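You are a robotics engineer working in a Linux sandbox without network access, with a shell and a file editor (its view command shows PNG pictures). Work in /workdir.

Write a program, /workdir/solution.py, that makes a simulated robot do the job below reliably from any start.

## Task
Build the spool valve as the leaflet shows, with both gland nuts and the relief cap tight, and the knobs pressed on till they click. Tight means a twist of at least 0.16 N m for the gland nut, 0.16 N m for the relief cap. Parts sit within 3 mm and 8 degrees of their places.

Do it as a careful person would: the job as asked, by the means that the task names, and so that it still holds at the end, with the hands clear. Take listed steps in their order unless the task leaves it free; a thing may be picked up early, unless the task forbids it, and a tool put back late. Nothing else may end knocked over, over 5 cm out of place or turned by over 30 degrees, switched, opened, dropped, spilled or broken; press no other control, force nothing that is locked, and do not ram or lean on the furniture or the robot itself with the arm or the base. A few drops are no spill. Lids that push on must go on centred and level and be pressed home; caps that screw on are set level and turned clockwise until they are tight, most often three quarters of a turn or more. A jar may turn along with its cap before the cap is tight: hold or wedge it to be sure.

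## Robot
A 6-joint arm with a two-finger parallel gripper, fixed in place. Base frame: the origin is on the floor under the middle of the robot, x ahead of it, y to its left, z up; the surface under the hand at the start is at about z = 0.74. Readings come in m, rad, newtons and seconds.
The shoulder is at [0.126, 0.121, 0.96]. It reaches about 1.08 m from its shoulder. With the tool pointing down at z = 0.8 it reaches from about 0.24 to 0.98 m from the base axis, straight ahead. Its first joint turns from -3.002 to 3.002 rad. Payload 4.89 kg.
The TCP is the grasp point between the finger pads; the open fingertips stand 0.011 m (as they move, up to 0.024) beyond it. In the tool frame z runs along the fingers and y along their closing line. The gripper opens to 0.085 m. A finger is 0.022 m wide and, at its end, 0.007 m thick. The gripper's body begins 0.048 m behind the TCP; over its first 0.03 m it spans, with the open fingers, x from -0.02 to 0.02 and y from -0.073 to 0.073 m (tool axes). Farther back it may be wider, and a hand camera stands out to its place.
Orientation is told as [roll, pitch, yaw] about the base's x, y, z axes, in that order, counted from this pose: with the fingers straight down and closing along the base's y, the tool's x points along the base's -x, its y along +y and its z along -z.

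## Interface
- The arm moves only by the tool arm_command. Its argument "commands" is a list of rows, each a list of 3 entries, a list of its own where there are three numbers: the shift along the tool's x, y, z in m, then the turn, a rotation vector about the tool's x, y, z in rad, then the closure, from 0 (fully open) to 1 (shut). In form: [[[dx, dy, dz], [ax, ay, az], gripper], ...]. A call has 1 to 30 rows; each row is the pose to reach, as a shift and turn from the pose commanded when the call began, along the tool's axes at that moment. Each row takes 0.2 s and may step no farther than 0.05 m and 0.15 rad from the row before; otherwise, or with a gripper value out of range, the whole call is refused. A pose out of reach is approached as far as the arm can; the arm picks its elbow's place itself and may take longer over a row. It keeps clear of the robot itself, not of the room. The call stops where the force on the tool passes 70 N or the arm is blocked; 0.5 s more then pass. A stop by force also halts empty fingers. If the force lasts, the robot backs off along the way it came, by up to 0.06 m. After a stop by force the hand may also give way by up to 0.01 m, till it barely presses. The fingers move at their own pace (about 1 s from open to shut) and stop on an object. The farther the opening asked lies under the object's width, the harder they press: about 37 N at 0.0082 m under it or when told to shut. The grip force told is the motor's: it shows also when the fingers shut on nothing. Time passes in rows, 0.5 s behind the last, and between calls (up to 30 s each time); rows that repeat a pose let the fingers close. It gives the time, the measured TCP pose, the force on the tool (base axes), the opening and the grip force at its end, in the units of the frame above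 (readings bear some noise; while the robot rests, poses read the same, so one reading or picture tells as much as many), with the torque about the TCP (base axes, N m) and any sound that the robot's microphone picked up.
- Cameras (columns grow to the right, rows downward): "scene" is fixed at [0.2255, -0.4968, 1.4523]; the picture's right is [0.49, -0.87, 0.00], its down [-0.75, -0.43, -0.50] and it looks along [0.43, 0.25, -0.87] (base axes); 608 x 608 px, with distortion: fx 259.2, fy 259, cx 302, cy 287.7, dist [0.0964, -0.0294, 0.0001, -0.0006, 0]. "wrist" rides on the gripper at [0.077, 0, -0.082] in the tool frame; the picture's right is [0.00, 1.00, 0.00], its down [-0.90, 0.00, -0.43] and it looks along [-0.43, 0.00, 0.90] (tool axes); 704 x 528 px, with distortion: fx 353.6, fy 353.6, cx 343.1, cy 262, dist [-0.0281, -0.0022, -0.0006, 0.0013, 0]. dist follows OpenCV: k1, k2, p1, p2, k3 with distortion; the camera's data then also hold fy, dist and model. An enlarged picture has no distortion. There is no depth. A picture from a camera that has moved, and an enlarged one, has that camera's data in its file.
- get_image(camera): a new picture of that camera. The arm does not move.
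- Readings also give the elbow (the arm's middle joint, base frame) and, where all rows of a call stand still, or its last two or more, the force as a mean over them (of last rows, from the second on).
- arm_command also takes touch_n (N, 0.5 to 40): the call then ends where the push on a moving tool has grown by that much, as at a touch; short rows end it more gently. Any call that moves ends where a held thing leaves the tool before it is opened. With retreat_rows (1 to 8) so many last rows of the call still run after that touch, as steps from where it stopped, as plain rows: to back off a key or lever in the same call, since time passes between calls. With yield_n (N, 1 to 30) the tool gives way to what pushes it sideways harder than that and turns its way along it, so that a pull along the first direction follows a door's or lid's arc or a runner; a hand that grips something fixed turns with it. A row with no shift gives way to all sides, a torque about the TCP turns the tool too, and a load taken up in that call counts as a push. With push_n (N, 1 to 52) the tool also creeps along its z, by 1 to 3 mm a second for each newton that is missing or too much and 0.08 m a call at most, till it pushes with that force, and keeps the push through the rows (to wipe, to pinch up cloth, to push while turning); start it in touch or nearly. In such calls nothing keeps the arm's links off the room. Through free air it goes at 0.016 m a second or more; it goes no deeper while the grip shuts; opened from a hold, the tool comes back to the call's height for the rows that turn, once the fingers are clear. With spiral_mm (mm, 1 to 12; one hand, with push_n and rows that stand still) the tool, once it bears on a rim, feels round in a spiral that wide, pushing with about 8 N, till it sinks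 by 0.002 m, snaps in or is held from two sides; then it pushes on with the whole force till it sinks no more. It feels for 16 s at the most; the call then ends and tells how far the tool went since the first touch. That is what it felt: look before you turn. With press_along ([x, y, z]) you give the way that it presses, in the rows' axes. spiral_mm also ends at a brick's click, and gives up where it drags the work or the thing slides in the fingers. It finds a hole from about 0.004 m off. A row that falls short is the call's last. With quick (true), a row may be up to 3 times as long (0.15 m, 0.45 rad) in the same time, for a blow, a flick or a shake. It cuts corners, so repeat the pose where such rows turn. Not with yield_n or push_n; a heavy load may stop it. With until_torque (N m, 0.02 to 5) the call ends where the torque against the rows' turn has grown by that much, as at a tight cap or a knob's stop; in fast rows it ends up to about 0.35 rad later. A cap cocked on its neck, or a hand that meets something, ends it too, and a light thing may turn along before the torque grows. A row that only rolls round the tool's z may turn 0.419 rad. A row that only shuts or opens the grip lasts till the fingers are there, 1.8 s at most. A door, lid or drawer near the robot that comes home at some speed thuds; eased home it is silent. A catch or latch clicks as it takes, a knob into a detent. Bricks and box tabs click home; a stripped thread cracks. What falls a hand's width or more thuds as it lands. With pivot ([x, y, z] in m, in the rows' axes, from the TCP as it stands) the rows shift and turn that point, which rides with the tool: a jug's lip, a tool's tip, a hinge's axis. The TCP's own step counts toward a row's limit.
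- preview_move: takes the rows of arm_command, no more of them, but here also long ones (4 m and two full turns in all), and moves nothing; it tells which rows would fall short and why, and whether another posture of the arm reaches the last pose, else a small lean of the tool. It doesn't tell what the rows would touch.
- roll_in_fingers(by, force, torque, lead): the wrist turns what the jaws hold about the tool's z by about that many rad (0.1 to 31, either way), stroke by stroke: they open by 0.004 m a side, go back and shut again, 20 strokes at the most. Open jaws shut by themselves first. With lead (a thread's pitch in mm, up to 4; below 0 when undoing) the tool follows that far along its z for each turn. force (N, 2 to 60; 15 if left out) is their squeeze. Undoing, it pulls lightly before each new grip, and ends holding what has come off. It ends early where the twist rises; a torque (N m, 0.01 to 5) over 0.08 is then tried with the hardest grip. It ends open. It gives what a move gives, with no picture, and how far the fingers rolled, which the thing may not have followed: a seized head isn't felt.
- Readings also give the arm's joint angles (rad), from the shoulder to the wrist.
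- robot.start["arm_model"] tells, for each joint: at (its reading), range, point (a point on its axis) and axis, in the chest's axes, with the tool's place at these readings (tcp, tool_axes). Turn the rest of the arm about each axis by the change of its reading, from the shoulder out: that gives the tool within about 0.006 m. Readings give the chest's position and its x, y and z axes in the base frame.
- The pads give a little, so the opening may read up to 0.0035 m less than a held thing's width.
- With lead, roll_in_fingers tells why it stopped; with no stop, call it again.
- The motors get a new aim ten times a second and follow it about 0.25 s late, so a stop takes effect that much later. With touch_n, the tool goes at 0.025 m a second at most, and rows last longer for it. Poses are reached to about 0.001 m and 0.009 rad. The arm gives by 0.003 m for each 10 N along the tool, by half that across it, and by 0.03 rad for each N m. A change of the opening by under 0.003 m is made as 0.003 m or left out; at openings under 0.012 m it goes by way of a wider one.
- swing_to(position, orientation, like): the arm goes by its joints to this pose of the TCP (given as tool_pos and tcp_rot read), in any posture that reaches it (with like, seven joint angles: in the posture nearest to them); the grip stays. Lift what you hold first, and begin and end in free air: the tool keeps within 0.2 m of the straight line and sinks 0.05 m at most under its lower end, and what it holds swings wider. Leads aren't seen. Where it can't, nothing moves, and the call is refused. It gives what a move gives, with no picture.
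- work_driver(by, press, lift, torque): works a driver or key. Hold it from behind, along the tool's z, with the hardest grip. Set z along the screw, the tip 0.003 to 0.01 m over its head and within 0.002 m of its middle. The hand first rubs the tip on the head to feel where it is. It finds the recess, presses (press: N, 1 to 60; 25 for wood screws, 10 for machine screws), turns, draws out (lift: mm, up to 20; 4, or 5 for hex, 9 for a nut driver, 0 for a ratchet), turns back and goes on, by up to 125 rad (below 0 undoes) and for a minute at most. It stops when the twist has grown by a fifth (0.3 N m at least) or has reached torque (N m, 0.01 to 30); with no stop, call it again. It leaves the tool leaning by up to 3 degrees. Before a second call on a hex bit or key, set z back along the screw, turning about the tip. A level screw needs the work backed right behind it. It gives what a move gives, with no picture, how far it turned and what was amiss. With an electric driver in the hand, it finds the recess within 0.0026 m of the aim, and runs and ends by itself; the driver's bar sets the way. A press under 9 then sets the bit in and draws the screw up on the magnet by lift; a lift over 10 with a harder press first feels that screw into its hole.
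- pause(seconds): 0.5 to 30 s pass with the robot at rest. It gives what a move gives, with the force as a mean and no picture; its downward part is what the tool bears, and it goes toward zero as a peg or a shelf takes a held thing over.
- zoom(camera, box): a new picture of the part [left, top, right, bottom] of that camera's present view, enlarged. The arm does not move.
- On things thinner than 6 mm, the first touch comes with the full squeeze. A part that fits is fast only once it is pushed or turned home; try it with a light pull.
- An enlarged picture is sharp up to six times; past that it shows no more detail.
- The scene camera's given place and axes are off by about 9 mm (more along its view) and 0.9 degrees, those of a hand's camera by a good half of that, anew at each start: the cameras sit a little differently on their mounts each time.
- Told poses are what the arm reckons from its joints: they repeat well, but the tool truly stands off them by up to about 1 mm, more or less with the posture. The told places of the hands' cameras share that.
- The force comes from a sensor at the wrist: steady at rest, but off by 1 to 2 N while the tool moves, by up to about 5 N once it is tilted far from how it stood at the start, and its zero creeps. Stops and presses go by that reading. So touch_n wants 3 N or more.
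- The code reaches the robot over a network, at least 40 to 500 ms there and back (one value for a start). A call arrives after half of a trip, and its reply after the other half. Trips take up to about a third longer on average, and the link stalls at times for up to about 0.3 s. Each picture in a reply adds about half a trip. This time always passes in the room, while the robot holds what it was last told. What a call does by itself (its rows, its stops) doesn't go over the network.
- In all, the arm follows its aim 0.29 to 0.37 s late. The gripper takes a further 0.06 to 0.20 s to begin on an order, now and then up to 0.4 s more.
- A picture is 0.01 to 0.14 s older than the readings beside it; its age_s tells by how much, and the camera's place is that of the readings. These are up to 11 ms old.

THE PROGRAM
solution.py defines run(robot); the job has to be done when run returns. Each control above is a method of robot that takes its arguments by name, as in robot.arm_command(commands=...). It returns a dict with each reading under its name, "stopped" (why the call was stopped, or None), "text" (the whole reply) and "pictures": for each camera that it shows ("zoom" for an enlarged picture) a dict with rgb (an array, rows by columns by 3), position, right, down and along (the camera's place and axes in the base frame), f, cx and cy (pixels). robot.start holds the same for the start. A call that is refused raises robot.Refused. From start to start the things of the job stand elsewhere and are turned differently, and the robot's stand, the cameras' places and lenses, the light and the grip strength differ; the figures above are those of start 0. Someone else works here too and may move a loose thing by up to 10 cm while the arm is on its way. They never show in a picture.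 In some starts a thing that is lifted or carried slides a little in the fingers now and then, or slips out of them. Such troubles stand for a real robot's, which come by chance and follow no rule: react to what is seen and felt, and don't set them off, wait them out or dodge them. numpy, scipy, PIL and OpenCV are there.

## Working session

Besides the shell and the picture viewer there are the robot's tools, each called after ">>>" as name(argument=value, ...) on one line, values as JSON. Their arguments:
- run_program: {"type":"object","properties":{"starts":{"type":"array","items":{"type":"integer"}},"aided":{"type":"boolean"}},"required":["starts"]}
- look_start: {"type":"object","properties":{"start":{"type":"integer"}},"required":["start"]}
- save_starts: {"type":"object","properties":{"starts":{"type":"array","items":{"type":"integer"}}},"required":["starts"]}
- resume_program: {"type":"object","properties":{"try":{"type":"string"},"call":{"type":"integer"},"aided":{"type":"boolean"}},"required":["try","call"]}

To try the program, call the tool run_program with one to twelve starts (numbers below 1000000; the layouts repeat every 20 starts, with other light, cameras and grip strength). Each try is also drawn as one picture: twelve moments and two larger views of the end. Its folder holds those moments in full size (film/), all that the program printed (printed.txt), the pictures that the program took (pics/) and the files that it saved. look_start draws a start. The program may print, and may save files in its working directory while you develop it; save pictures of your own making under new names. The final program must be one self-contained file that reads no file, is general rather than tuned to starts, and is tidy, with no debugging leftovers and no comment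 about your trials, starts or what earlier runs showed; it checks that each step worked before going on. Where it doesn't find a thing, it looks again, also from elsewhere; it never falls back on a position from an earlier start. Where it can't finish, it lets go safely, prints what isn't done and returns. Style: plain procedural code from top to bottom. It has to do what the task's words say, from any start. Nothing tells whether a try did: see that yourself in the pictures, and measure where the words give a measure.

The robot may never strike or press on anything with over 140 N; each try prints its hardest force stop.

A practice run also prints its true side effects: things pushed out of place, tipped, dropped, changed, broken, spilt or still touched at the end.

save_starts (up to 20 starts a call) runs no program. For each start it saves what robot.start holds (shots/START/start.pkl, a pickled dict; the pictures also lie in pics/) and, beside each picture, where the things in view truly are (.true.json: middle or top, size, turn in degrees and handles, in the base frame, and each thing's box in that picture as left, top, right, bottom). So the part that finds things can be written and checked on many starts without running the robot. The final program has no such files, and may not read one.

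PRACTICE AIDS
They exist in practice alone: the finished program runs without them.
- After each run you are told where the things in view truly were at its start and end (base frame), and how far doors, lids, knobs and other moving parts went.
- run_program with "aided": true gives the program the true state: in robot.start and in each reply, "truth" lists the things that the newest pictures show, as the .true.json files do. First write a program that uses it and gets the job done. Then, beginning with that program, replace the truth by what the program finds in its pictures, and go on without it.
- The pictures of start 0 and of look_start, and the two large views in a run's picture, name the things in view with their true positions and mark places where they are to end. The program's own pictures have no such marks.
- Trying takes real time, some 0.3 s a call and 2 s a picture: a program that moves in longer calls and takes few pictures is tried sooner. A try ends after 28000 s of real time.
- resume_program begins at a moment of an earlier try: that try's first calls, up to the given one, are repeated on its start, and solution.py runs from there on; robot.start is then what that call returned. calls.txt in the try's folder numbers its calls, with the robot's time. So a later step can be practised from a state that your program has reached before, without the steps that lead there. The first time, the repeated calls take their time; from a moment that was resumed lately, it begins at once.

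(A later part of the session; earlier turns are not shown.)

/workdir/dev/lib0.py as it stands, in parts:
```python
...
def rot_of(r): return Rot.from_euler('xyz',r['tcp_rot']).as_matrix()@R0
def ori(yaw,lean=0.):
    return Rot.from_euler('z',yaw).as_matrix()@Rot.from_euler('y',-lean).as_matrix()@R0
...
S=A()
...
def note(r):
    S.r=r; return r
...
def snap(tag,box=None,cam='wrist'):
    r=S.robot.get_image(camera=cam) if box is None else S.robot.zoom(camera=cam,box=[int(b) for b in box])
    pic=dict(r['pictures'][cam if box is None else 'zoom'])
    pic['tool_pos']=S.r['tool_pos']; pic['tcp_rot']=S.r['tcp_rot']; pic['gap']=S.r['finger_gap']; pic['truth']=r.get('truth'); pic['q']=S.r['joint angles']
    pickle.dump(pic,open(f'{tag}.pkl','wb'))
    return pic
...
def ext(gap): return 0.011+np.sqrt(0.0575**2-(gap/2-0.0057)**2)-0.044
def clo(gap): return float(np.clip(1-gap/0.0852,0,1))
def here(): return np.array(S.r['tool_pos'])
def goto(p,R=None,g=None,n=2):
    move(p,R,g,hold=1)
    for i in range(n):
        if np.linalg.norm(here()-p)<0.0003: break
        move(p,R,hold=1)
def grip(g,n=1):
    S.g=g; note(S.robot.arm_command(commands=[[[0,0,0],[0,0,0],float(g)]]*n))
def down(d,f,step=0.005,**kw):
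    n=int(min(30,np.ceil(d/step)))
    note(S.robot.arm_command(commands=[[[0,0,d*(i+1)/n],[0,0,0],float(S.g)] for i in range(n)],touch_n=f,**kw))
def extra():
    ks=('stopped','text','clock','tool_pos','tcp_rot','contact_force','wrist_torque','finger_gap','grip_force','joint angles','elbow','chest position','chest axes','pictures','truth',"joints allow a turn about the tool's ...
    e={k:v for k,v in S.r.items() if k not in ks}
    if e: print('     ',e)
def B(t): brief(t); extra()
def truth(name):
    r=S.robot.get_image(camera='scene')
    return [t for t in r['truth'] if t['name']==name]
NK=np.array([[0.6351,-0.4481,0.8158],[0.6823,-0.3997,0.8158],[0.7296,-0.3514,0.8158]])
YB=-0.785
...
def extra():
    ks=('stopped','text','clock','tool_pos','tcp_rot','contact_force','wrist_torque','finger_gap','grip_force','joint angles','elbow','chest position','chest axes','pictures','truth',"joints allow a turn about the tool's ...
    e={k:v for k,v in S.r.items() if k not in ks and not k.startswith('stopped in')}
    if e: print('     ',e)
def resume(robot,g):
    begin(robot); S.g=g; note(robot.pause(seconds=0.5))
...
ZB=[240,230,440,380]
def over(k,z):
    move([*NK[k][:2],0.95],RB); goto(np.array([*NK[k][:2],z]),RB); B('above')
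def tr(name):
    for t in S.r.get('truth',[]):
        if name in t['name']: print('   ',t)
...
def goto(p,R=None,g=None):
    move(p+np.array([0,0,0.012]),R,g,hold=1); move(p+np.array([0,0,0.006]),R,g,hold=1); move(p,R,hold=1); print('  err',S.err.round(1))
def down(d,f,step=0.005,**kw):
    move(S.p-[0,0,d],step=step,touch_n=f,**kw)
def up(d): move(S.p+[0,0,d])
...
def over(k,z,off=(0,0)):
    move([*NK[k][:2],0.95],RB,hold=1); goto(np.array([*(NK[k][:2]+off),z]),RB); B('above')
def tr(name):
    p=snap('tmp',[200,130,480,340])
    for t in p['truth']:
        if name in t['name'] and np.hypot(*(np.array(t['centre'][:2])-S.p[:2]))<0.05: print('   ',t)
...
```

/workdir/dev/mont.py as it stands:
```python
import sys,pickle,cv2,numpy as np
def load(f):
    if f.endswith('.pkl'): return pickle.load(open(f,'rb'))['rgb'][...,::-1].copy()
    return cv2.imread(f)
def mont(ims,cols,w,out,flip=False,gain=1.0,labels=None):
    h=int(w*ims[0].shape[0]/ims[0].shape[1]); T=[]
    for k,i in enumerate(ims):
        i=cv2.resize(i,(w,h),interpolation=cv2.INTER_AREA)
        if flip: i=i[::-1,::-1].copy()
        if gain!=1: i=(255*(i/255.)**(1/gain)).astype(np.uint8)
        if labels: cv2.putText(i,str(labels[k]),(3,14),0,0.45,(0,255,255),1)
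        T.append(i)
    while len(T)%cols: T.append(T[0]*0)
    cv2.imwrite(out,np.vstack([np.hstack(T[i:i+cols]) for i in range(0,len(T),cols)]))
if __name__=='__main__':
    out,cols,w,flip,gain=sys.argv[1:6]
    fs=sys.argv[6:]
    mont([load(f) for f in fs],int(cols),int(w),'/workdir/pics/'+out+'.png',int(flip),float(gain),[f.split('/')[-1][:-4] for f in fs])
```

View /workdir/pics/t.png

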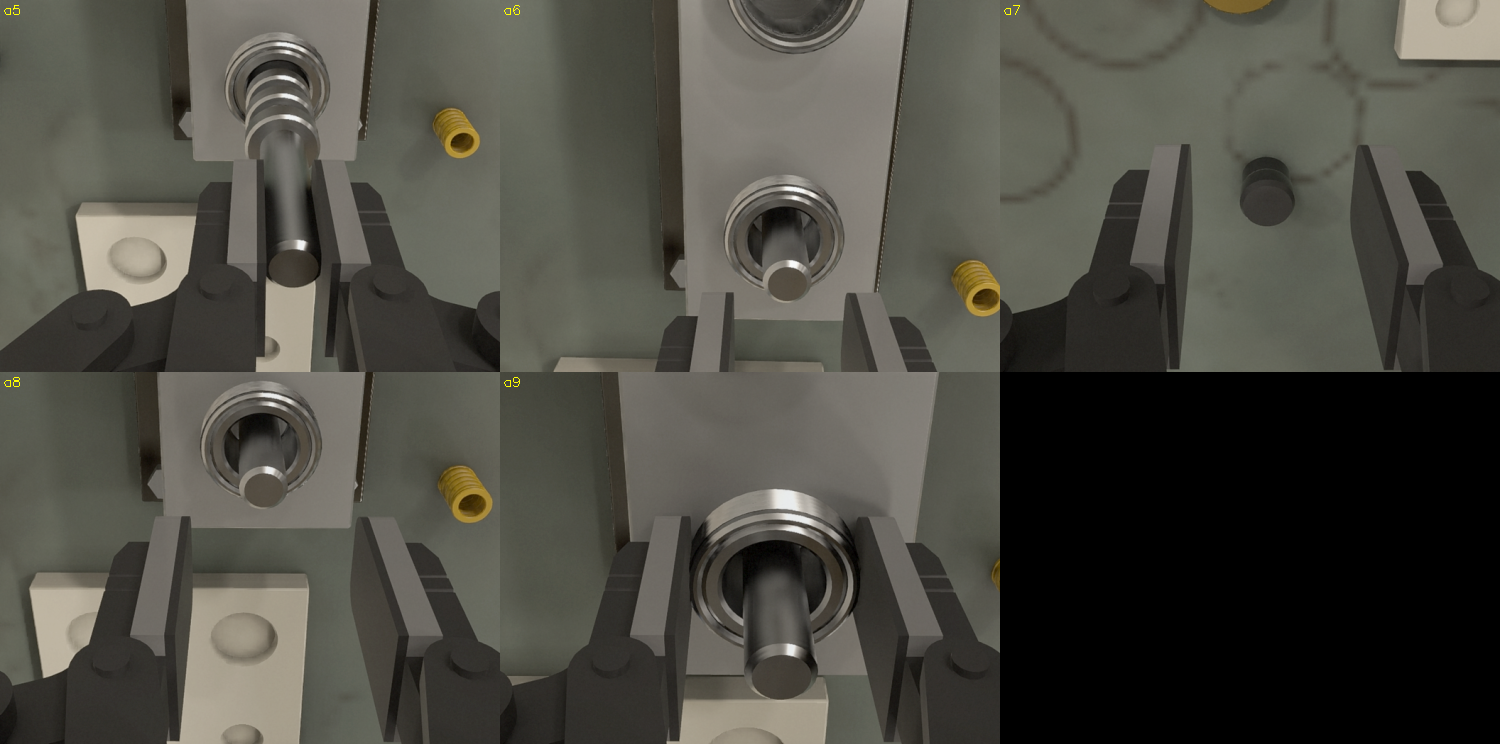

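```bash
cd /workdir/dev; cat >> lib0.py <<'E'
def begin(robot):
    S.robot=robot; S.r=robot.start; S.g=0.; lost()
NOISE=np.diag([0.0003]*3+[0.003]*3)**2
def lost():
    S.p=np.array(S.r['tool_pos']); S.R=rot_of(S.r); S.C=NOISE*9
def update():
    y=np.r_[here()-S.p,Rot.from_matrix(rot_of(S.r)@S.R.T).as_rotvec()]
    K=S.C@np.linalg.inv(S.C+NOISE); e=K@y; S.C=S.C-K@S.C
    S.p=S.p+e[:3]; S.R=Rot.from_rotvec(e[3:]).as_matrix()@S.R; S.err=y*1000
def move(p,R=None,g=None,step=0.045,turn=0.14,hold=0,free=True,**kw):
    if R is None: R=S.R
    if g is not None: S.g=g
    p=np.array(p,float)
    d=S.R.T@(p-S.p); w=Rot.from_matrix(S.R.T@R).as_rotvec()
    n=int(max(1,np.ceil(np.linalg.norm(d)/step),np.ceil(np.linalg.norm(w)/turn)))
    m=min(n,30-hold)
    rows=[[list(map(float,d*(i+1)/n)),list(map(float,w*(i+1)/n)),float(S.g)] for i in range(m)]
    rows+= [rows[-1]]*hold
    note(S.robot.arm_command(commands=rows,**kw))
    if S.r['stopped'] or 'out of reach' in S.r['text']:
        if np.linalg.norm(w)<0.02:
            u=(p-S.p)/np.linalg.norm(p-S.p); S.p=S.p+u*(u@(here()-S.p)); S.C[:3,:3]+=np.outer(u,u)*1e-6
        else: lost()
        return S.r
    D=S.R@d*m/n; F=np.eye(6); F[:3,3:]=np.cross(np.eye(3),D).T
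    S.C=F@S.C@F.T+np.diag([(0.002*np.linalg.norm(D))**2]*3+[1e-8]*3)
    S.p=S.p+D; S.R=S.R@Rot.from_rotvec(w*m/n).as_matrix()
    if m<n: return move(p,R,g,step,turn,hold,**kw)
    if hold and not kw and free: update()
    return S.r
def spiral(f,mm=3,n=2):
    note(S.robot.arm_command(commands=[[[0,0,0],[0,0,0],float(S.g)]]*n,push_n=f,spiral_mm=mm)); lost(); B('spiral')
def pick(name,near,dia,tipz,yaw=YB):
  for k in range(3):
    R=ori(yaw); z=tipz+ext(dia)
    move([*S.p[:2],max(S.p[2],0.93)]); move([near[0],near[1],0.93],R,clo(dia+0.02),hold=1); print('  far err',S.err.round(1))
    c=min((t['centre'] for t in truth(name)),key=lambda c:np.hypot(c[0]-near[0],c[1]-near[1])); near=c
    move([c[0],c[1],0.9],R,hold=1)
    goto(np.array([c[0],c[1],z]),R)
    grip(clo(dia-0.009),3); B('gripped')
    move([c[0],c[1],0.95],R)
    if S.r['finger_gap']>dia-0.004: return
    print('LOST')
E
cat > e9.py <<'E'
def run(robot):
    resume(robot,clo(0.019))
    grip(clo(0.038),3); up(0.03)
    pick('spool spring',[0.615,-0.294],0.018,0.762-0.009)
    over(2,0.817+0.013+ext(0.018)+0.003,(0.0015,0.0015)); 
    down(0.013,4,0.002); B('down'); spiral(8)
    grip(clo(0.028),3); up(0.04);  tr('spring')
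    pick('stemmed spool',[0.764,-0.209],0.012,0.819-0.025)
    over(2,0.817+0.054+ext(0.012)+0.003,(0.0,0.0)); snap('a5',[240,200,440,420])
    down(0.045,4,0.003); B('down')
    grip(clo(0.024),3); up(0.04); tr('stemmed'); snap('a6',[200,130,480,340])
    pick('gland nut',[0.403,-0.639],0.042,0.743)
    snap('a7',[220,220,480,415])
    over(2,0.865+ext(0.042)+0.003+0.003); snap('a8',[220,220,480,415])
    down(0.065,4,0.003); B('down'); 
    snap('a9',[220,220,480,415]); tr('nut')
E
cat lib0.py e9.py > ../solution.py
```

```text
(no output)
```

>>> resume_program(try="006_start0", call=29, aided=true)

```text
start 0: the program ran to its end; ended at 154 s after 67 calls; force stops 0; side effects: sv nut1 is still touched; picture: runs/011_start0/film.png
truly, at the start (base frame, m): valve sleeve middle [0.712, -0.147, 0.768], turned 147.0 degrees; spool spring middle [0.615, -0.294, 0.751], turned -78.0 degrees; stemmed spool middle [0.764, -0.209, 0.779], turned 173.0 degrees; valve sleeve middle [0.735, -0.523, 0.768], turned 73.0 degrees; spool spring middle [0.981, -0.288, 0.751], turned -180.0 degrees; stemmed spool middle [0.837, -0.43, 0.779], turned -155.0 degrees; steel ball middle [0.362, -0.421, 0.748], turned -17.0 degrees; relief spring middle [0.707, -0.255, 0.75], turned 48.0 degrees; bronze plunger middle [0.6, -0.58, 0.748], turned -101.0 degrees; gland nut middle [0.403, -0.639, 0.747], turned 167.0 degrees; spool knob middle [0.487, -0.713, 0.753], turned 175.0 degrees; gland nut middle [0.33, -0.545, 0.747], turned 49.0 degrees; spool knob middle [0.278, -0.635, 0.753], turned 115.0 degrees; relief cap middle [0.526, -0.393, 0.752], turned -85.0 degrees
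truly, at the end (base frame, m): stemmed spool middle [0.73, -0.351, 0.823], turned -97.0 degrees; valve sleeve middle [0.735, -0.523, 0.768], turned 73.0 degrees; spool spring middle [0.981, -0.288, 0.751], turned -180.0 degrees; stemmed spool middle [0.837, -0.43, 0.779], turned -155.0 degrees; steel ball middle [0.362, -0.421, 0.748], turned -17.0 degrees; relief spring middle [0.707, -0.255, 0.75], turned 48.0 degrees; bronze plunger middle [0.6, -0.58, 0.748], turned -101.0 degrees; gland nut middle [0.403, -0.639, 0.747], turned 167.0 degrees; spool knob middle [0.487, -0.713, 0.753], turned 175.0 degrees; gland nut middle [0.731, -0.351, 0.822], turned 140.0 degrees; spool knob middle [0.278, -0.635, 0.753], turned 115.0 degrees; relief cap middle [0.526, -0.393, 0.752], turned -85.0 degrees; spool board middle [0.888, -0.244, 0.746], turned -135.0 degrees; leaflet middle [0.924, -0.561, 0.873], turned -139.0 degrees; relief board middle [0.511, -0.556, 0.746], turned -135.0 degrees
  far err [-0.7  0.9 -0.5 -1.4 -1.4 -2. ]
  err [ 0.   0.   0.2  0.   2.8 -1. ]
gripped 66.7 [0.6151, -0.294, 0.7776] [-0.002, 0.002, -0.786] F [-0.4, -0.3, 0.9] T [0.06, -0.08, 0.02] gap 0.008 0.1 
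LOST
  far err [ 0.   0.   0.4  0.   2.8 -1. ]
  err [ 0.2  0.1 -0.1  0.   2.8 -1. ]
gripped 78.4 [0.6732, -0.213, 0.7775] [-0.002, 0.002, -0.786] F [-0.6, 0.0, 0.9] T [0.03, -0.12, -0.02] gap 0.0184 32.4 
  err [ 0.1  0.  -0.   0.   2.8 -1.8]
above 87.4 [0.7312, -0.3499, 0.8574] [0.002, 0.002, 0.784] F [-0.6, -0.2, 0.5] T [0.01, -0.11, -0.01] gap 0.018 31.6 
down 89.6 [0.7313, -0.3499, 0.8442] [0.002, 0.002, 0.784] F [-0.3, -0.2, 0.8] T [0.02, -0.08, 0.01] gap 0.018 31.4 
spiral 95.8 [0.7288, -0.3505, 0.8415] [-0.012, -0.011, 0.792] F [0.4, -0.1, 0.8] T [-0.03, -0.07, -0.01] gap 0.018 31.7 stopped in row 2: it sank and bears again, or is
      {'the tool went since the first touch': [-0.0024, -0.0008, 0.0002]}
    {'name': 'spool spring', 'centre': [0.732, -0.351, 0.773], 'size': [0.018, 0.018, 0.022], 'yaw': 5.0, 'tilt': 0, 'foot_top_z': [0.762, 0.784]}
  far err [ 0.  -0.3  0.1  1.4  1.4  0. ]
  err [ 0.5  0.4 -0.1  1.4  1.4  2. ]
gripped 110.6 [0.7645, -0.2087, 0.8185] [0.0, 0.002, -0.783] F [-0.4, -0.3, 0.5] T [-0.01, -0.05, 0.02] gap 0.012 32.2 
  err [ 0.1  0.1  0.2 -4.2  0.  -3.8]
above 119.3 [0.7297, -0.3513, 0.8987] [-0.003, 0.003, 0.782] F [-0.1, -0.3, -0.4] T [0.05, -0.04, 0.0] gap 0.012 32.5 
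down 123.3 [0.7303, -0.3512, 0.8625] [-0.003, 0.003, 0.782] F [0.0, -0.2, 1.1] T [0.04, -0.01, -0.01] gap 0.012 32.6 stopped in row 16: the force on the tool changed
    {'name': 'stemmed spool', 'centre': [0.73, -0.351, 0.823], 'size': [0.02, 0.02, 0.079], 'yaw': -97.0, 'tilt': 0, 'foot_top_z': [0.784, 0.863]}
  far err [ 0.   0.   0.  -1.4 -1.4  3. ]
  err [ 0.   0.1  0.5 -0.   0.  -4. ]
gripped 139.1 [0.3299, -0.5448, 0.7659] [0.0, 0.0, -0.789] F [-0.3, 0.2, 0.9] T [0.02, -0.05, 0.0] gap 0.042 30.3 
  err [ 0.3  0.1  0.2  3.5  2.1 -3.8]
above 148.4 [0.7299, -0.3513, 0.8936] [0.004, -0.001, 0.782] F [0.2, -0.1, -0.2] T [0.0, 0.0, -0.01] gap 0.042 31.3 
down 153.3 [0.7308, -0.3514, 0.8408] [0.003, -0.002, 0.783] F [1.0, -0.4, -0.8] T [0.0, 0.01, 0.04] gap 0.0416 31.2 stopped in row 20: the force on the tool changed
    {'name': 'gland nut', 'centre': [0.731, -0.351, 0.822], 'size': [0.042, 0.042, 0.015], 'yaw': 140.0, 'tilt': 0, 'foot_top_z': [0.815, 0.83]}
```

```bash
cd /workdir; cat runs/011_start0/printed.txt | cut -c1-330 | head -12; tail -3 runs/011_start0/calls.txt; python3 dev/mont.py t 3 500 0 1.4 runs/011_start0/a[5-9].pkl
```

```text
  far err [-0.7  0.9 -0.5 -1.4 -1.4 -2. ]
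  err [ 0.   0.   0.2  0.   2.8 -1. ]
gripped 66.7 [0.6151, -0.294, 0.7776] [-0.002, 0.002, -0.786] F [-0.4, -0.3, 0.9] T [0.06, -0.08, 0.02] gap 0.008 0.1 
LOST
  far err [ 0.   0.   0.4  0.   2.8 -1. ]
  err [ 0.2  0.1 -0.1  0.   2.8 -1. ]
gripped 78.4 [0.6732, -0.213, 0.7775] [-0.002, 0.002, -0.786] F [-0.6, 0.0, 0.9] T [0.03, -0.12, -0.02] gap 0.0184 32.4 
  err [ 0.1  0.  -0.   0.   2.8 -1.8]
above 87.4 [0.7312, -0.3499, 0.8574] [0.002, 0.002, 0.784] F [-0.6, -0.2, 0.5] T [0.01, -0.11, -0.01] gap 0.018 31.6 
down 89.6 [0.7313, -0.3499, 0.8442] [0.002, 0.002, 0.784] F [-0.3, -0.2, 0.8] T [0.02, -0.08, 0.01] gap 0.018 31.4 
spiral 95.8 [0.7288, -0.3505, 0.8415] [-0.012, -0.011, 0.792] F [0.4, -0.1, 0.8] T [-0.03, -0.07, -0.01] gap 0.018 31.7 stopped in row 2: it sank and bears again, or is
      {'the tool went since the first touch': [-0.0024, -0.0008, 0.0002]}
94 153.3 s arm_command
95 153.4 s zoom
96 153.7 s zoom
```

View /workdir/pics/t.png

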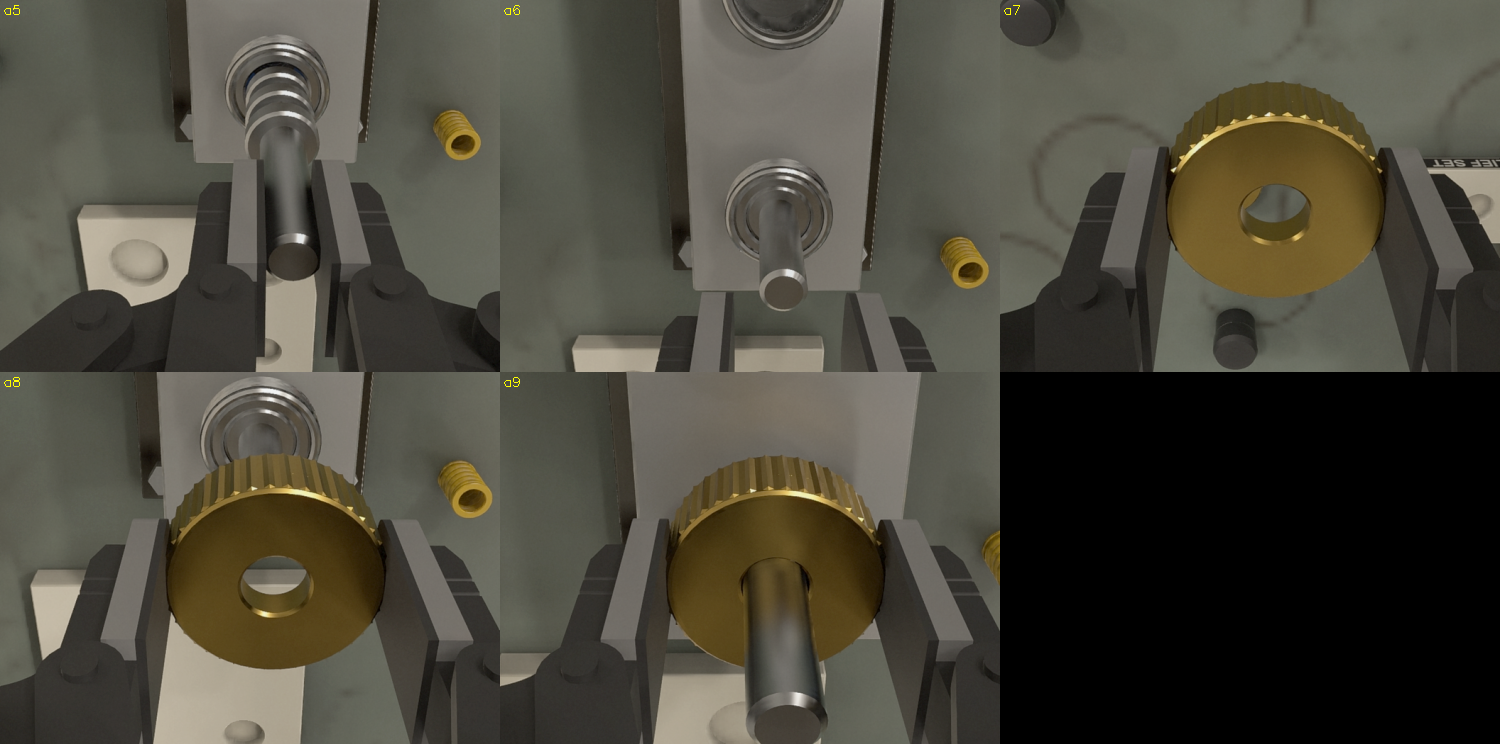

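```bash
cd /workdir/dev; cat > e10.py <<'E'
def roll(a,n,dz=0,**kw):
    note(S.robot.arm_command(commands=[[[0,0,dz*(i+1)/n],[0,0,a*(i+1)/n],float(S.g)] for i in range(n)],**kw))
def run(robot):
    resume(robot,clo(0.033))
    for k in range(9):
        roll(0.8 if k==0 else 1.6,4 if k==0 else 8,until_torque=0.3,push_n=6); B('turn')
        if S.r['stopped']: break
        grip(clo(0.050),1); roll(-1.6,4); grip(clo(0.033),1); B('regrip')
    note(robot.pause(seconds=0.5)); B('rest')
    grip(clo(0.050),1); lost(); up(0.05); tr('nut'); tr('stemmed')
E
cat lib0.py e10.py > ../solution.py
```

```text
(no output)
```

>>> resume_program(try="011_start0", call=94, aided=true)

```text
start 0: the program ran to its end; ended at 193 s after 27 calls; force stops 1, the hardest at 103 N; side effects: none; picture: runs/012_start0/film.png
truly, at the start (base frame, m): valve sleeve middle [0.712, -0.147, 0.768], turned 147.0 degrees; spool spring middle [0.615, -0.294, 0.751], turned -78.0 degrees; stemmed spool middle [0.764, -0.209, 0.779], turned 173.0 degrees; valve sleeve middle [0.735, -0.523, 0.768], turned 73.0 degrees; spool spring middle [0.981, -0.288, 0.751], turned -180.0 degrees; stemmed spool middle [0.837, -0.43, 0.779], turned -155.0 degrees; steel ball middle [0.362, -0.421, 0.748], turned -17.0 degrees; relief spring middle [0.707, -0.255, 0.75], turned 48.0 degrees; bronze plunger middle [0.6, -0.58, 0.748], turned -101.0 degrees; gland nut middle [0.403, -0.639, 0.747], turned 167.0 degrees; spool knob middle [0.487, -0.713, 0.753], turned 175.0 degrees; gland nut middle [0.33, -0.545, 0.747], turned 49.0 degrees; spool knob middle [0.278, -0.635, 0.753], turned 115.0 degrees; relief cap middle [0.526, -0.393, 0.752], turned -85.0 degrees
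truly, at the end (base frame, m): valve sleeve middle [0.731, -0.351, 0.79], turned -127.0 degrees; stemmed spool middle [0.73, -0.351, 0.823], turned -96.0 degrees; valve sleeve middle [0.735, -0.523, 0.768], turned 73.0 degrees; stemmed spool middle [0.837, -0.43, 0.779], turned -155.0 degrees; steel ball middle [0.362, -0.421, 0.748], turned -17.0 degrees; relief spring middle [0.707, -0.255, 0.75], turned 48.0 degrees; bronze plunger middle [0.6, -0.58, 0.748], turned -101.0 degrees; gland nut middle [0.403, -0.639, 0.747], turned 167.0 degrees; spool knob middle [0.487, -0.713, 0.753], turned 175.0 degrees; gland nut middle [0.619, -0.309, 0.747], turned -31.0 degrees; spool knob middle [0.278, -0.635, 0.753], turned 115.0 degrees; relief cap middle [0.526, -0.393, 0.752], turned -85.0 degrees; spool board middle [0.888, -0.244, 0.746], turned -135.0 degrees; leaflet middle [0.924, -0.561, 0.873], turned -139.0 degrees; relief board middle [0.511, -0.556, 0.746], turned -135.0 degrees
turn 153.5 [0.7293, -0.3523, 0.8794] [-0.002, -0.007, -0.007] F [-1.9, 0.1, 4.4] T [0.02, -0.01, 0.0] gap 0.042 31.0 
regrip 158.4 [0.729, -0.3518, 0.8777] [-0.003, -0.003, 1.592] F [-0.4, -0.2, 0.9] T [0.02, -0.07, -0.01] gap 0.0332 0.1 
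turn 160.8 [0.7292, -0.3522, 0.8651] [0.002, -0.005, -0.005] F [0.1, 0.0, 1.2] T [-0.02, -0.01, 0.01] gap 0.0332 0.0 
regrip 165.3 [0.7292, -0.3522, 0.8652] [-0.003, -0.002, 1.597] F [0.0, -0.1, 0.7] T [0.03, 0.0, -0.01] gap 0.0332 0.0 
turn 167.7 [0.7292, -0.3522, 0.8499] [0.002, -0.002, -0.009] F [0.1, -0.3, 1.4] T [0.05, -0.01, 0.03] gap 0.0332 0.0 
regrip 172.2 [0.7295, -0.3524, 0.8501] [0.001, -0.003, 1.597] F [0.4, 0.3, 0.8] T [-0.06, 0.03, 0.01] gap 0.0332 0.1 
turn 174.6 [0.7293, -0.3521, 0.8396] [0.0, -0.003, -0.005] F [-0.1, 0.0, 0.8] T [0.0, -0.02, 0.04] gap 0.0332 0.1 
regrip 179.1 [0.7293, -0.352, 0.8395] [-0.003, -0.002, 1.597] F [0.5, -0.3, 0.9] T [0.04, 0.04, 0.0] gap 0.0332 0.0 
turn 181.5 [0.729, -0.3515, 0.8303] [0.0, -0.004, -0.007] F [-0.8, 0.9, 4.5] T [-0.01, 0.01, 0.07] gap 0.0336 1.3 
regrip 186.4 [0.7301, -0.3518, 0.8304] [0.0, -0.002, 1.595] F [2.8, -0.7, 4.1] T [0.0, 0.04, -0.03] gap 0.0332 2.3 
turn 188.8 [0.7295, -0.3522, 0.8304] [-0.002, -0.004, 0.62] F [0.7, -0.6, 2.6] T [0.08, 0.0, 0.01] gap 0.0336 0.1 stopped in row 7: the force on the tool passed i
      {'stops so far': '1, the hardest at 103 N'}
rest 189.9 [0.7295, -0.3521, 0.8304] [0.002, -0.002, 0.62] F [0.2, -1.2, 2.0] T [0.01, -0.07, 0.02] gap 0.0336 0.4 
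      {'stops so far': '1, the hardest at 103 N'}
    {'name': 'stemmed spool', 'centre': [0.73, -0.351, 0.823], 'size': [0.02, 0.02, 0.079], 'yaw': -96.0, 'tilt': 0, 'foot_top_z': [0.784, 0.863]}
```

```bash
cd /workdir; cat runs/012_start0/printed.txt | cut -c1-330 | head -8
```

```text
turn 153.5 [0.7293, -0.3523, 0.8794] [-0.002, -0.007, -0.007] F [-1.9, 0.1, 4.4] T [0.02, -0.01, 0.0] gap 0.042 31.0 
regrip 158.4 [0.729, -0.3518, 0.8777] [-0.003, -0.003, 1.592] F [-0.4, -0.2, 0.9] T [0.02, -0.07, -0.01] gap 0.0332 0.1 
turn 160.8 [0.7292, -0.3522, 0.8651] [0.002, -0.005, -0.005] F [0.1, 0.0, 1.2] T [-0.02, -0.01, 0.01] gap 0.0332 0.0 
regrip 165.3 [0.7292, -0.3522, 0.8652] [-0.003, -0.002, 1.597] F [0.0, -0.1, 0.7] T [0.03, 0.0, -0.01] gap 0.0332 0.0 
turn 167.7 [0.7292, -0.3522, 0.8499] [0.002, -0.002, -0.009] F [0.1, -0.3, 1.4] T [0.05, -0.01, 0.03] gap 0.0332 0.0 
regrip 172.2 [0.7295, -0.3524, 0.8501] [0.001, -0.003, 1.597] F [0.4, 0.3, 0.8] T [-0.06, 0.03, 0.01] gap 0.0332 0.1 
turn 174.6 [0.7293, -0.3521, 0.8396] [0.0, -0.003, -0.005] F [-0.1, 0.0, 0.8] T [0.0, -0.02, 0.04] gap 0.0332 0.1 
regrip 179.1 [0.7293, -0.352, 0.8395] [-0.003, -0.002, 1.597] F [0.5, -0.3, 0.9] T [0.04, 0.04, 0.0] gap 0.0332 0.0 
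```

```bash
cd /workdir/dev; cat >> lib0.py <<'E'
NK[:,:2]+=[0.0005,0.0002]
def roll(a,n,dz=0,**kw):
    note(S.robot.arm_command(commands=[[[0,0,dz*(i+1)/n],[0,0,a*(i+1)/n],float(S.g)] for i in range(n)],**kw))
def insert(k,z0,z1,tol=0.004):
    over(k,z0+0.003)
    down(z0+0.003-z1,4,0.003); B('down')
    if S.r['stopped'] and here()[2]>z1+tol:
        spiral(6)
def screw(dia,T=0.3):
    for k in range(12):
        roll(0.8 if k==0 else 1.6,4 if k==0 else 8,until_torque=T,push_n=6); B('turn')
        if S.r['stopped'] or S.r['finger_gap']<dia-0.003: break
        grip(clo(dia+0.008),1); roll(-1.6,4); grip(clo(dia-0.009),1); B('regrip')
    note(S.robot.pause(seconds=0.5)); B('rest')
    grip(clo(dia+0.008),1); lost(); up(0.06)
E
cat > e11.py <<'E'
def run(robot):
    resume(robot,clo(0.019))
    grip(clo(0.038),3); up(0.03)
    pick('spool spring',[0.615,-0.294],0.018,0.762-0.009)
    z=0.817+ext(0.018); insert(2,z+0.013,z+0.002)
    grip(clo(0.028),3); up(0.04);  tr('spring')
    pick('stemmed spool',[0.764,-0.209],0.012,0.819-0.025)
    insert(2,0.817+0.054+ext(0.012),0.861)
    grip(clo(0.024),3); up(0.04); tr('stemmed')
    pick('gland nut',[0.403,-0.639],0.042,0.743)
    z=ext(0.042)+0.003; insert(2,0.863+z,0.813+z); tr('nut')
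    screw(0.042); tr('nut'); tr('stemmed')
    pick('spool knob',[0.487,-0.713],0.026,0.748)
    z=ext(0.026)+0.008; snap('k0',ZB); insert(2,0.863+z,0.845+z,0.03); tr('knob')
    for f in (10,15,20,25,30,35):
        note(S.robot.arm_command(commands=[[[0,0,0],[0,0,0],float(S.g)]]*5,push_n=f)); B('push %d'%f); 
    snap('k1',ZB); lost()
    grip(clo(0.036),3); up(0.05); tr('knob'); tr('stemmed')
E
cat lib0.py e11.py > ../solution.py
```

```text
(no output)
```

>>> resume_program(try="006_start0", call=29, aided=true)

```text
start 0: the program crashed; ended at 246 s after 114 calls; force stops 0; side effects: none; picture: runs/013_start0/film.png
truly, at the start (base frame, m): valve sleeve middle [0.712, -0.147, 0.768], turned 147.0 degrees; spool spring middle [0.615, -0.294, 0.751], turned -78.0 degrees; stemmed spool middle [0.764, -0.209, 0.779], turned 173.0 degrees; valve sleeve middle [0.735, -0.523, 0.768], turned 73.0 degrees; spool spring middle [0.981, -0.288, 0.751], turned -180.0 degrees; stemmed spool middle [0.837, -0.43, 0.779], turned -155.0 degrees; steel ball middle [0.362, -0.421, 0.748], turned -17.0 degrees; relief spring middle [0.707, -0.255, 0.75], turned 48.0 degrees; bronze plunger middle [0.6, -0.58, 0.748], turned -101.0 degrees; gland nut middle [0.403, -0.639, 0.747], turned 167.0 degrees; spool knob middle [0.487, -0.713, 0.753], turned 175.0 degrees; gland nut middle [0.33, -0.545, 0.747], turned 49.0 degrees; spool knob middle [0.278, -0.635, 0.753], turned 115.0 degrees; relief cap middle [0.526, -0.393, 0.752], turned -85.0 degrees
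truly, at the end (base frame, m): stemmed spool middle [0.731, -0.351, 0.823], turned -97.0 degrees; valve sleeve middle [0.735, -0.523, 0.768], turned 73.0 degrees; spool spring middle [0.981, -0.288, 0.751], turned -180.0 degrees; stemmed spool middle [0.837, -0.43, 0.779], turned -155.0 degrees; relief spring middle [0.707, -0.255, 0.75], turned 48.0 degrees; bronze plunger middle [0.6, -0.58, 0.748], turned -101.0 degrees; gland nut middle [0.403, -0.639, 0.747], turned 167.0 degrees; spool knob middle [0.487, -0.713, 0.753], turned 175.0 degrees; gland nut middle [0.731, -0.351, 0.818], turned 179.0 degrees; relief cap middle [0.526, -0.393, 0.752], turned -85.0 degrees; relief board middle [0.511, -0.556, 0.746], turned -135.0 degrees; masking tape middle [0.587, -1.011, 0.752], turned -135.0 degrees
0.5, 0.7, 7.1] T [0.03, 0.09, 0.09] gap 0.0416 29.9 
regrip 191.6 [0.7304, -0.3512, 0.8295] [0.0, 0.0, 1.594] F [-1.1, 0.7, 7.1] T [0.02, -0.02, -0.04] gap 0.0416 35.5 
turn 195.2 [0.7304, -0.3512, 0.8295] [0.0, 0.0, -0.005] F [-0.3, 0.0, 5.4] T [0.04, 0.02, 0.09] gap 0.0416 35.9 
regrip 200.1 [0.7304, -0.3514, 0.8295] [0.0, 0.0, 1.588] F [-0.7, 0.7, 4.9] T [-0.04, -0.03, 0.04] gap 0.0416 36.2 
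turn 203.3 [0.73, -0.3511, 0.8295] [0.0, 0.0, -0.005] F [-0.6, 0.8, 8.1] T [0.09, 0.13, 0.08] gap 0.0416 35.2 
regrip 208.2 [0.7304, -0.3515, 0.8294] [0.0, 0.0, 1.593] F [0.7, 0.2, 6.2] T [0.01, 0.06, -0.05] gap 0.0416 31.4 
turn 211.8 [0.7301, -0.3513, 0.8294] [0.0, 0.0, -0.004] F [-2.1, 0.9, 7.7] T [0.07, -0.04, 0.16] gap 0.0416 30.9 
regrip 217.3 [0.7305, -0.3511, 0.8296] [0.0, 0.0, 1.59] F [-1.0, 0.0, 6.8] T [0.14, 0.02, 0.04] gap 0.0416 35.9 
turn 220.9 [0.7303, -0.351, 0.8296] [0.0, 0.0, -0.002] F [0.4, -2.5, 4.1] T [0.56, 0.02, 0.24] gap 0.0416 35.5 
regrip 226.6 [0.7303, -0.3514, 0.8296] [0.0, 0.0, 1.588] F [-0.8, 0.4, 5.9] T [0.0, 0.03, 0.03] gap 0.0416 30.1 
turn 229.8 [0.7301, -0.3512, 0.8296] [0.0, 0.0, -0.003] F [-1.3, 0.9, 7.4] T [-0.01, -0.05, 0.1] gap 0.0416 30.6 
regrip 234.5 [0.7304, -0.3514, 0.8294] [0.0, 0.0, 1.592] F [-1.2, 0.8, 7.5] T [0.01, -0.01, -0.05] gap 0.0416 31.2 
turn 237.7 [0.7303, -0.3513, 0.8294] [0.002, 0.0, 0.153] F [-0.4, -0.3, 1.8] T [0.01, -0.1, -0.1] gap 0.0416 31.1 stopped in row 8: the torque grew by the amount 
rest 238.9 [0.7303, -0.3513, 0.8294] [0.002, 0.0, 0.164] F [-0.2, -0.3, 0.5] T [-0.01, -0.06, -0.03] gap 0.0416 30.9 
    {'name': 'gland nut', 'centre': [0.731, -0.351, 0.818], 'size': [0.042, 0.042, 0.015], 'yaw': 179.0, 'tilt': 0, 'foot_top_z': [0.81, 0.825]}
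    {'name': 'stemmed spool', 'centre': [0.731, -0.351, 0.823], 'size': [0.02, 0.02, 0.079], 'yaw': -97.0, 'tilt': 0, 'foot_top_z': [0.784, 0.863]}
  far err [ 0.5 -0.5  0.2 -1.4 -1.4  1. ]
Traceback (most recent call last):
  File "solution.py", line 208, in run
    pick('spool knob',[0.487,-0.713],0.026,0.748)
    ~~~~^^^^^^^^^^^^^^^^^^^^^^^^^^^^^^^^^^^^^^^^^
  File "solution.py", line 174, in pick
    c=min((t['centre'] for t in truth(name)),key=lambda c:np.hypot(c[0]-near[0],c[1]-near[1])); near=c
ValueError: min() iterable argument is empty
```

```bash
cd /workdir; grep -v "err" runs/013_start0/printed.txt | cut -c1-200 | head -40
```

```text
gripped 66.7 [0.6156, -0.2945, 0.7771] [-0.002, 0.002, -0.786] F [-0.3, -0.2, 0.5] T [0.03, -0.06, 0.03] gap 0.008 0.0 
LOST
gripped 78.5 [0.6729, -0.2134, 0.7775] [-0.002, 0.002, -0.786] F [-0.2, -0.2, 0.6] T [0.03, -0.06, -0.02] gap 0.0184 32.5 
above 87.4 [0.7303, -0.3512, 0.8572] [-0.004, 0.004, 0.787] F [-0.6, -0.2, 0.5] T [0.0, -0.11, -0.01] gap 0.0184 32.5 
down 89.2 [0.7302, -0.3511, 0.8433] [-0.004, 0.004, 0.787] F [-0.2, -0.3, 0.3] T [0.03, -0.04, 0.0] gap 0.0184 32.3 
    {'name': 'spool spring', 'centre': [0.731, -0.352, 0.773], 'size': [0.018, 0.018, 0.022], 'yaw': 21.0, 'tilt': 0, 'foot_top_z': [0.762, 0.784]}
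gripped 104.1 [0.7641, -0.2089, 0.8184] [0.0, 0.0, -0.786] F [-0.3, -0.3, 0.6] T [0.04, -0.08, 0.01] gap 0.012 30.9 
above 112.6 [0.7304, -0.3512, 0.8984] [0.0, -0.002, 0.789] F [-0.1, -0.1, -0.1] T [-0.01, -0.05, 0.02] gap 0.012 30.6 
down 116.0 [0.7305, -0.3511, 0.8622] [0.0, -0.002, 0.789] F [0.1, 0.0, 3.0] T [0.03, 0.06, 0.0] gap 0.012 31.0 
    {'name': 'stemmed spool', 'centre': [0.731, -0.351, 0.823], 'size': [0.02, 0.02, 0.079], 'yaw': -97.0, 'tilt': 0, 'foot_top_z': [0.784, 0.863]}
gripped 131.5 [0.3303, -0.545, 0.7655] [0.002, -0.006, -0.784] F [0.0, -0.1, 0.8] T [0.02, -0.04, -0.01] gap 0.042 30.8 
above 140.6 [0.7302, -0.3516, 0.8916] [-0.002, -0.001, 0.782] F [-0.2, -0.4, -0.2] T [0.05, -0.04, 0.0] gap 0.042 30.7 
down 145.2 [0.7303, -0.3511, 0.8399] [0.0, -0.001, 0.782] F [-0.3, -0.5, 1.0] T [0.11, -0.06, 0.02] gap 0.0416 30.5 stopped in row 18: the force on the tool changed
    {'name': 'gland nut', 'centre': [0.731, -0.351, 0.822], 'size': [0.042, 0.042, 0.015], 'yaw': 141.0, 'tilt': 0, 'foot_top_z': [0.815, 0.83]}
turn 147.1 [0.7304, -0.3512, 0.8397] [0.0, -0.002, -0.012] F [-0.8, 0.3, 4.9] T [0.09, 0.01, 0.07] gap 0.0416 30.6 
regrip 152.1 [0.7303, -0.3512, 0.8374] [0.002, -0.004, 1.588] F [-0.8, -0.3, 1.2] T [0.05, -0.01, 0.04] gap 0.042 29.7 
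turn 154.6 [0.7304, -0.3513, 0.837] [0.002, -0.002, -0.012] F [-2.0, 0.8, 7.0] T [0.05, -0.01, 0.03] gap 0.042 29.1 
regrip 159.2 [0.7302, -0.3513, 0.8345] [0.004, -0.004, 1.587] F [-0.5, 0.0, 0.8] T [-0.04, -0.03, 0.0] gap 0.042 29.0 
turn 161.7 [0.7302, -0.3513, 0.8342] [0.002, -0.002, -0.012] F [-1.0, 0.6, 7.0] T [0.03, 0.07, 0.05] gap 0.042 36.7 
regrip 167.2 [0.7306, -0.3512, 0.8318] [-0.002, 0.001, 1.586] F [0.3, -0.3, 0.6] T [0.03, 0.03, 0.02] gap 0.042 36.1 
turn 169.6 [0.7306, -0.3512, 0.8314] [-0.002, 0.0, -0.014] F [-0.9, 0.6, 6.6] T [0.07, 0.05, 0.05] gap 0.042 35.9 
regrip 174.5 [0.7304, -0.3513, 0.8295] [0.0, -0.002, 1.584] F [-0.1, -0.3, 3.7] T [-0.01, 0.02, -0.01] gap 0.042 29.3 
turn 177.8 [0.7304, -0.3513, 0.8294] [0.0, 0.0, -0.01] F [-0.7, 0.5, 7.0] T [0.02, 0.03, 0.1] gap 0.042 29.6 
regrip 182.9 [0.7303, -0.3517, 0.8294] [0.0, 0.0, 1.588] F [-1.5, 0.4, 7.6] T [0.04, 0.05, 0.04] gap 0.0416 29.8 
turn 186.5 [0.7298, -0.3513, 0.8294] [0.001, 0.0, -0.003] F [-0.5, 0.7, 7.1] T [0.03, 0.09, 0.09] gap 0.0416 29.9 
regrip 191.6 [0.7304, -0.3512, 0.8295] [0.0, 0.0, 1.594] F [-1.1, 0.7, 7.1] T [0.02, -0.02, -0.04] gap 0.0416 35.5 
turn 195.2 [0.7304, -0.3512, 0.8295] [0.0, 0.0, -0.005] F [-0.3, 0.0, 5.4] T [0.04, 0.02, 0.09] gap 0.0416 35.9 
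regrip 200.1 [0.7304, -0.3514, 0.8295] [0.0, 0.0, 1.588] F [-0.7, 0.7, 4.9] T [-0.04, -0.03, 0.04] gap 0.0416 36.2 
turn 203.3 [0.73, -0.3511, 0.8295] [0.0, 0.0, -0.005] F [-0.6, 0.8, 8.1] T [0.09, 0.13, 0.08] gap 0.0416 35.2 
regrip 208.2 [0.7304, -0.3515, 0.8294] [0.0, 0.0, 1.593] F [0.7, 0.2, 6.2] T [0.01, 0.06, -0.05] gap 0.0416 31.4 
turn 211.8 [0.7301, -0.3513, 0.8294] [0.0, 0.0, -0.004] F [-2.1, 0.9, 7.7] T [0.07, -0.04, 0.16] gap 0.0416 30.9 
regrip 217.3 [0.7305, -0.3511, 0.8296] [0.0, 0.0, 1.59] F [-1.0, 0.0, 6.8] T [0.14, 0.02, 0.04] gap 0.0416 35.9 
turn 220.9 [0.7303, -0.351, 0.8296] [0.0, 0.0, -0.002] F [0.4, -2.5, 4.1] T [0.56, 0.02, 0.24] gap 0.0416 35.5 
regrip 226.6 [0.7303, -0.3514, 0.8296] [0.0, 0.0, 1.588] F [-0.8, 0.4, 5.9] T [0.0, 0.03, 0.03] gap 0.0416 30.1 
turn 229.8 [0.7301, -0.3512, 0.8296] [0.0, 0.0, -0.003] F [-1.3, 0.9, 7.4] T [-0.01, -0.05, 0.1] gap 0.0416 30.6 
regrip 234.5 [0.7304, -0.3514, 0.8294] [0.0, 0.0, 1.592] F [-1.2, 0.8, 7.5] T [0.01, -0.01, -0.05] gap 0.0416 31.2 
turn 237.7 [0.7303, -0.3513, 0.8294] [0.002, 0.0, 0.153] F [-0.4, -0.3, 1.8] T [0.01, -0.1, -0.1] gap 0.0416 31.1 stopped in row 8: the torque grew by the amount 
rest 238.9 [0.7303, -0.3513, 0.8294] [0.002, 0.0, 0.164] F [-0.2, -0.3, 0.5] T [-0.01, -0.06, -0.03] gap 0.0416 30.9 
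    {'name': 'gland nut', 'centre': [0.731, -0.351, 0.818], 'size': [0.042, 0.042, 0.015], 'yaw': 179.0, 'tilt': 0, 'foot_top_z': [0.81, 0.825]}
    {'name': 'stemmed spool', 'centre': [0.731, -0.351, 0.823], 'size': [0.02, 0.02, 0.079], 'yaw': -97.0, 'tilt': 0, 'foot_top_z': [0.784, 0.863]}
```

```bash
cd /workdir/dev; cat >> lib0.py <<'E'
def truth(name):
    r=S.robot.get_image(camera='wrist')
    return [t for t in r['truth'] if t['name']==name]
def screw(dia,T=0.12,fine=14,force=0.009):
    z0=S.p[2]-0.001; a=0
    for k in range(16):
        da=0.8 if k==0 else 1.6; a+=da
        move([*S.p[:2],z0-0.0015*a/6.28],ori(YB+np.pi/2-0.8),turn=0.2,until_torque=T); 
        if k<2 or S.r['stopped']: B('turn %.1f'%a)
        else: print(k,S.r['tool_pos'][2],S.r['contact_force'],S.r['wrist_torque'][2])
        if S.r['stopped'] or S.r['finger_gap']<dia-0.003: break
        grip(clo(dia+0.008),1); move(S.p,ori(YB+np.pi/2+0.8),turn=0.41); grip(clo(dia-force),1)
    o=[]
    for k in range(fine):
        roll(0.03,1); o.append((S.r['tcp_rot'][2],S.r['wrist_torque'][2])); extra()
    print(o)
    grip(clo(dia+0.008),1); lost(); up(0.06)
E
cat > e12.py <<'E'
def run(robot):
    resume(robot,clo(0.019))
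    grip(clo(0.038),3); up(0.03)
    pick('spool spring',[0.615,-0.294],0.018,0.762-0.009)
    z=0.817+ext(0.018); insert(2,z+0.013,z+0.002)
    grip(clo(0.028),3); up(0.04)
    pick('stemmed spool',[0.764,-0.209],0.012,0.819-0.025)
    insert(2,0.817+0.054+ext(0.012),0.861)
    grip(clo(0.024),3); up(0.04)
    pick('gland nut',[0.403,-0.639],0.042,0.743)
    z=ext(0.042)+0.003; insert(2,0.863+z,0.813+z); tr('nut')
    screw(0.042); tr('nut'); tr('stemmed')
    pick('spool knob',[0.487,-0.713],0.026,0.748)
    z=ext(0.026)+0.008; snap('k0',ZB); insert(2,0.863+z,0.845+z,0.03); tr('knob')
    for k in range(12):
        move(S.p-[0,0,0.0015]); B('push')
        if S.r['contact_force'][2]>40: break
    snap('k1',ZB)
    move(here(),hold=1,free=False); grip(clo(0.036),3); lost(); up(0.05); tr('knob'); tr('stemmed')
    pick('steel ball',[0.362,-0.421],0.016,0.743); snap('b0',ZB)
    z=ext(0.016)+0.817; insert(0,z+0.003,z+0.001); grip(clo(0.026),3); up(0.04); tr('ball'); snap('b1',[200,130,480,340])
    pick('relief spring',[0.707,-0.255],0.016,0.751)
    insert(0,z+0.011,z+0.001); grip(clo(0.026),3); up(0.04); tr('relief spring'); snap('b2',[200,130,480,340])
    pick('bronze plunger',[0.6,-0.58],0.016,0.748)
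    insert(0,z+0.008,z+0.001); grip(clo(0.026),3); up(0.04); tr('plunger'); snap('b3',[200,130,480,340])
    pick('relief cap',[0.526,-0.393],0.032,0.749)
    z=ext(0.032)+0.009; insert(0,0.825+z,0.812+z,0.005); tr('cap')
    screw(0.032); tr('cap'); snap('b4',[200,130,480,340])
E
cat lib0.py e12.py > ../solution.py
```

```text
(no output)
```

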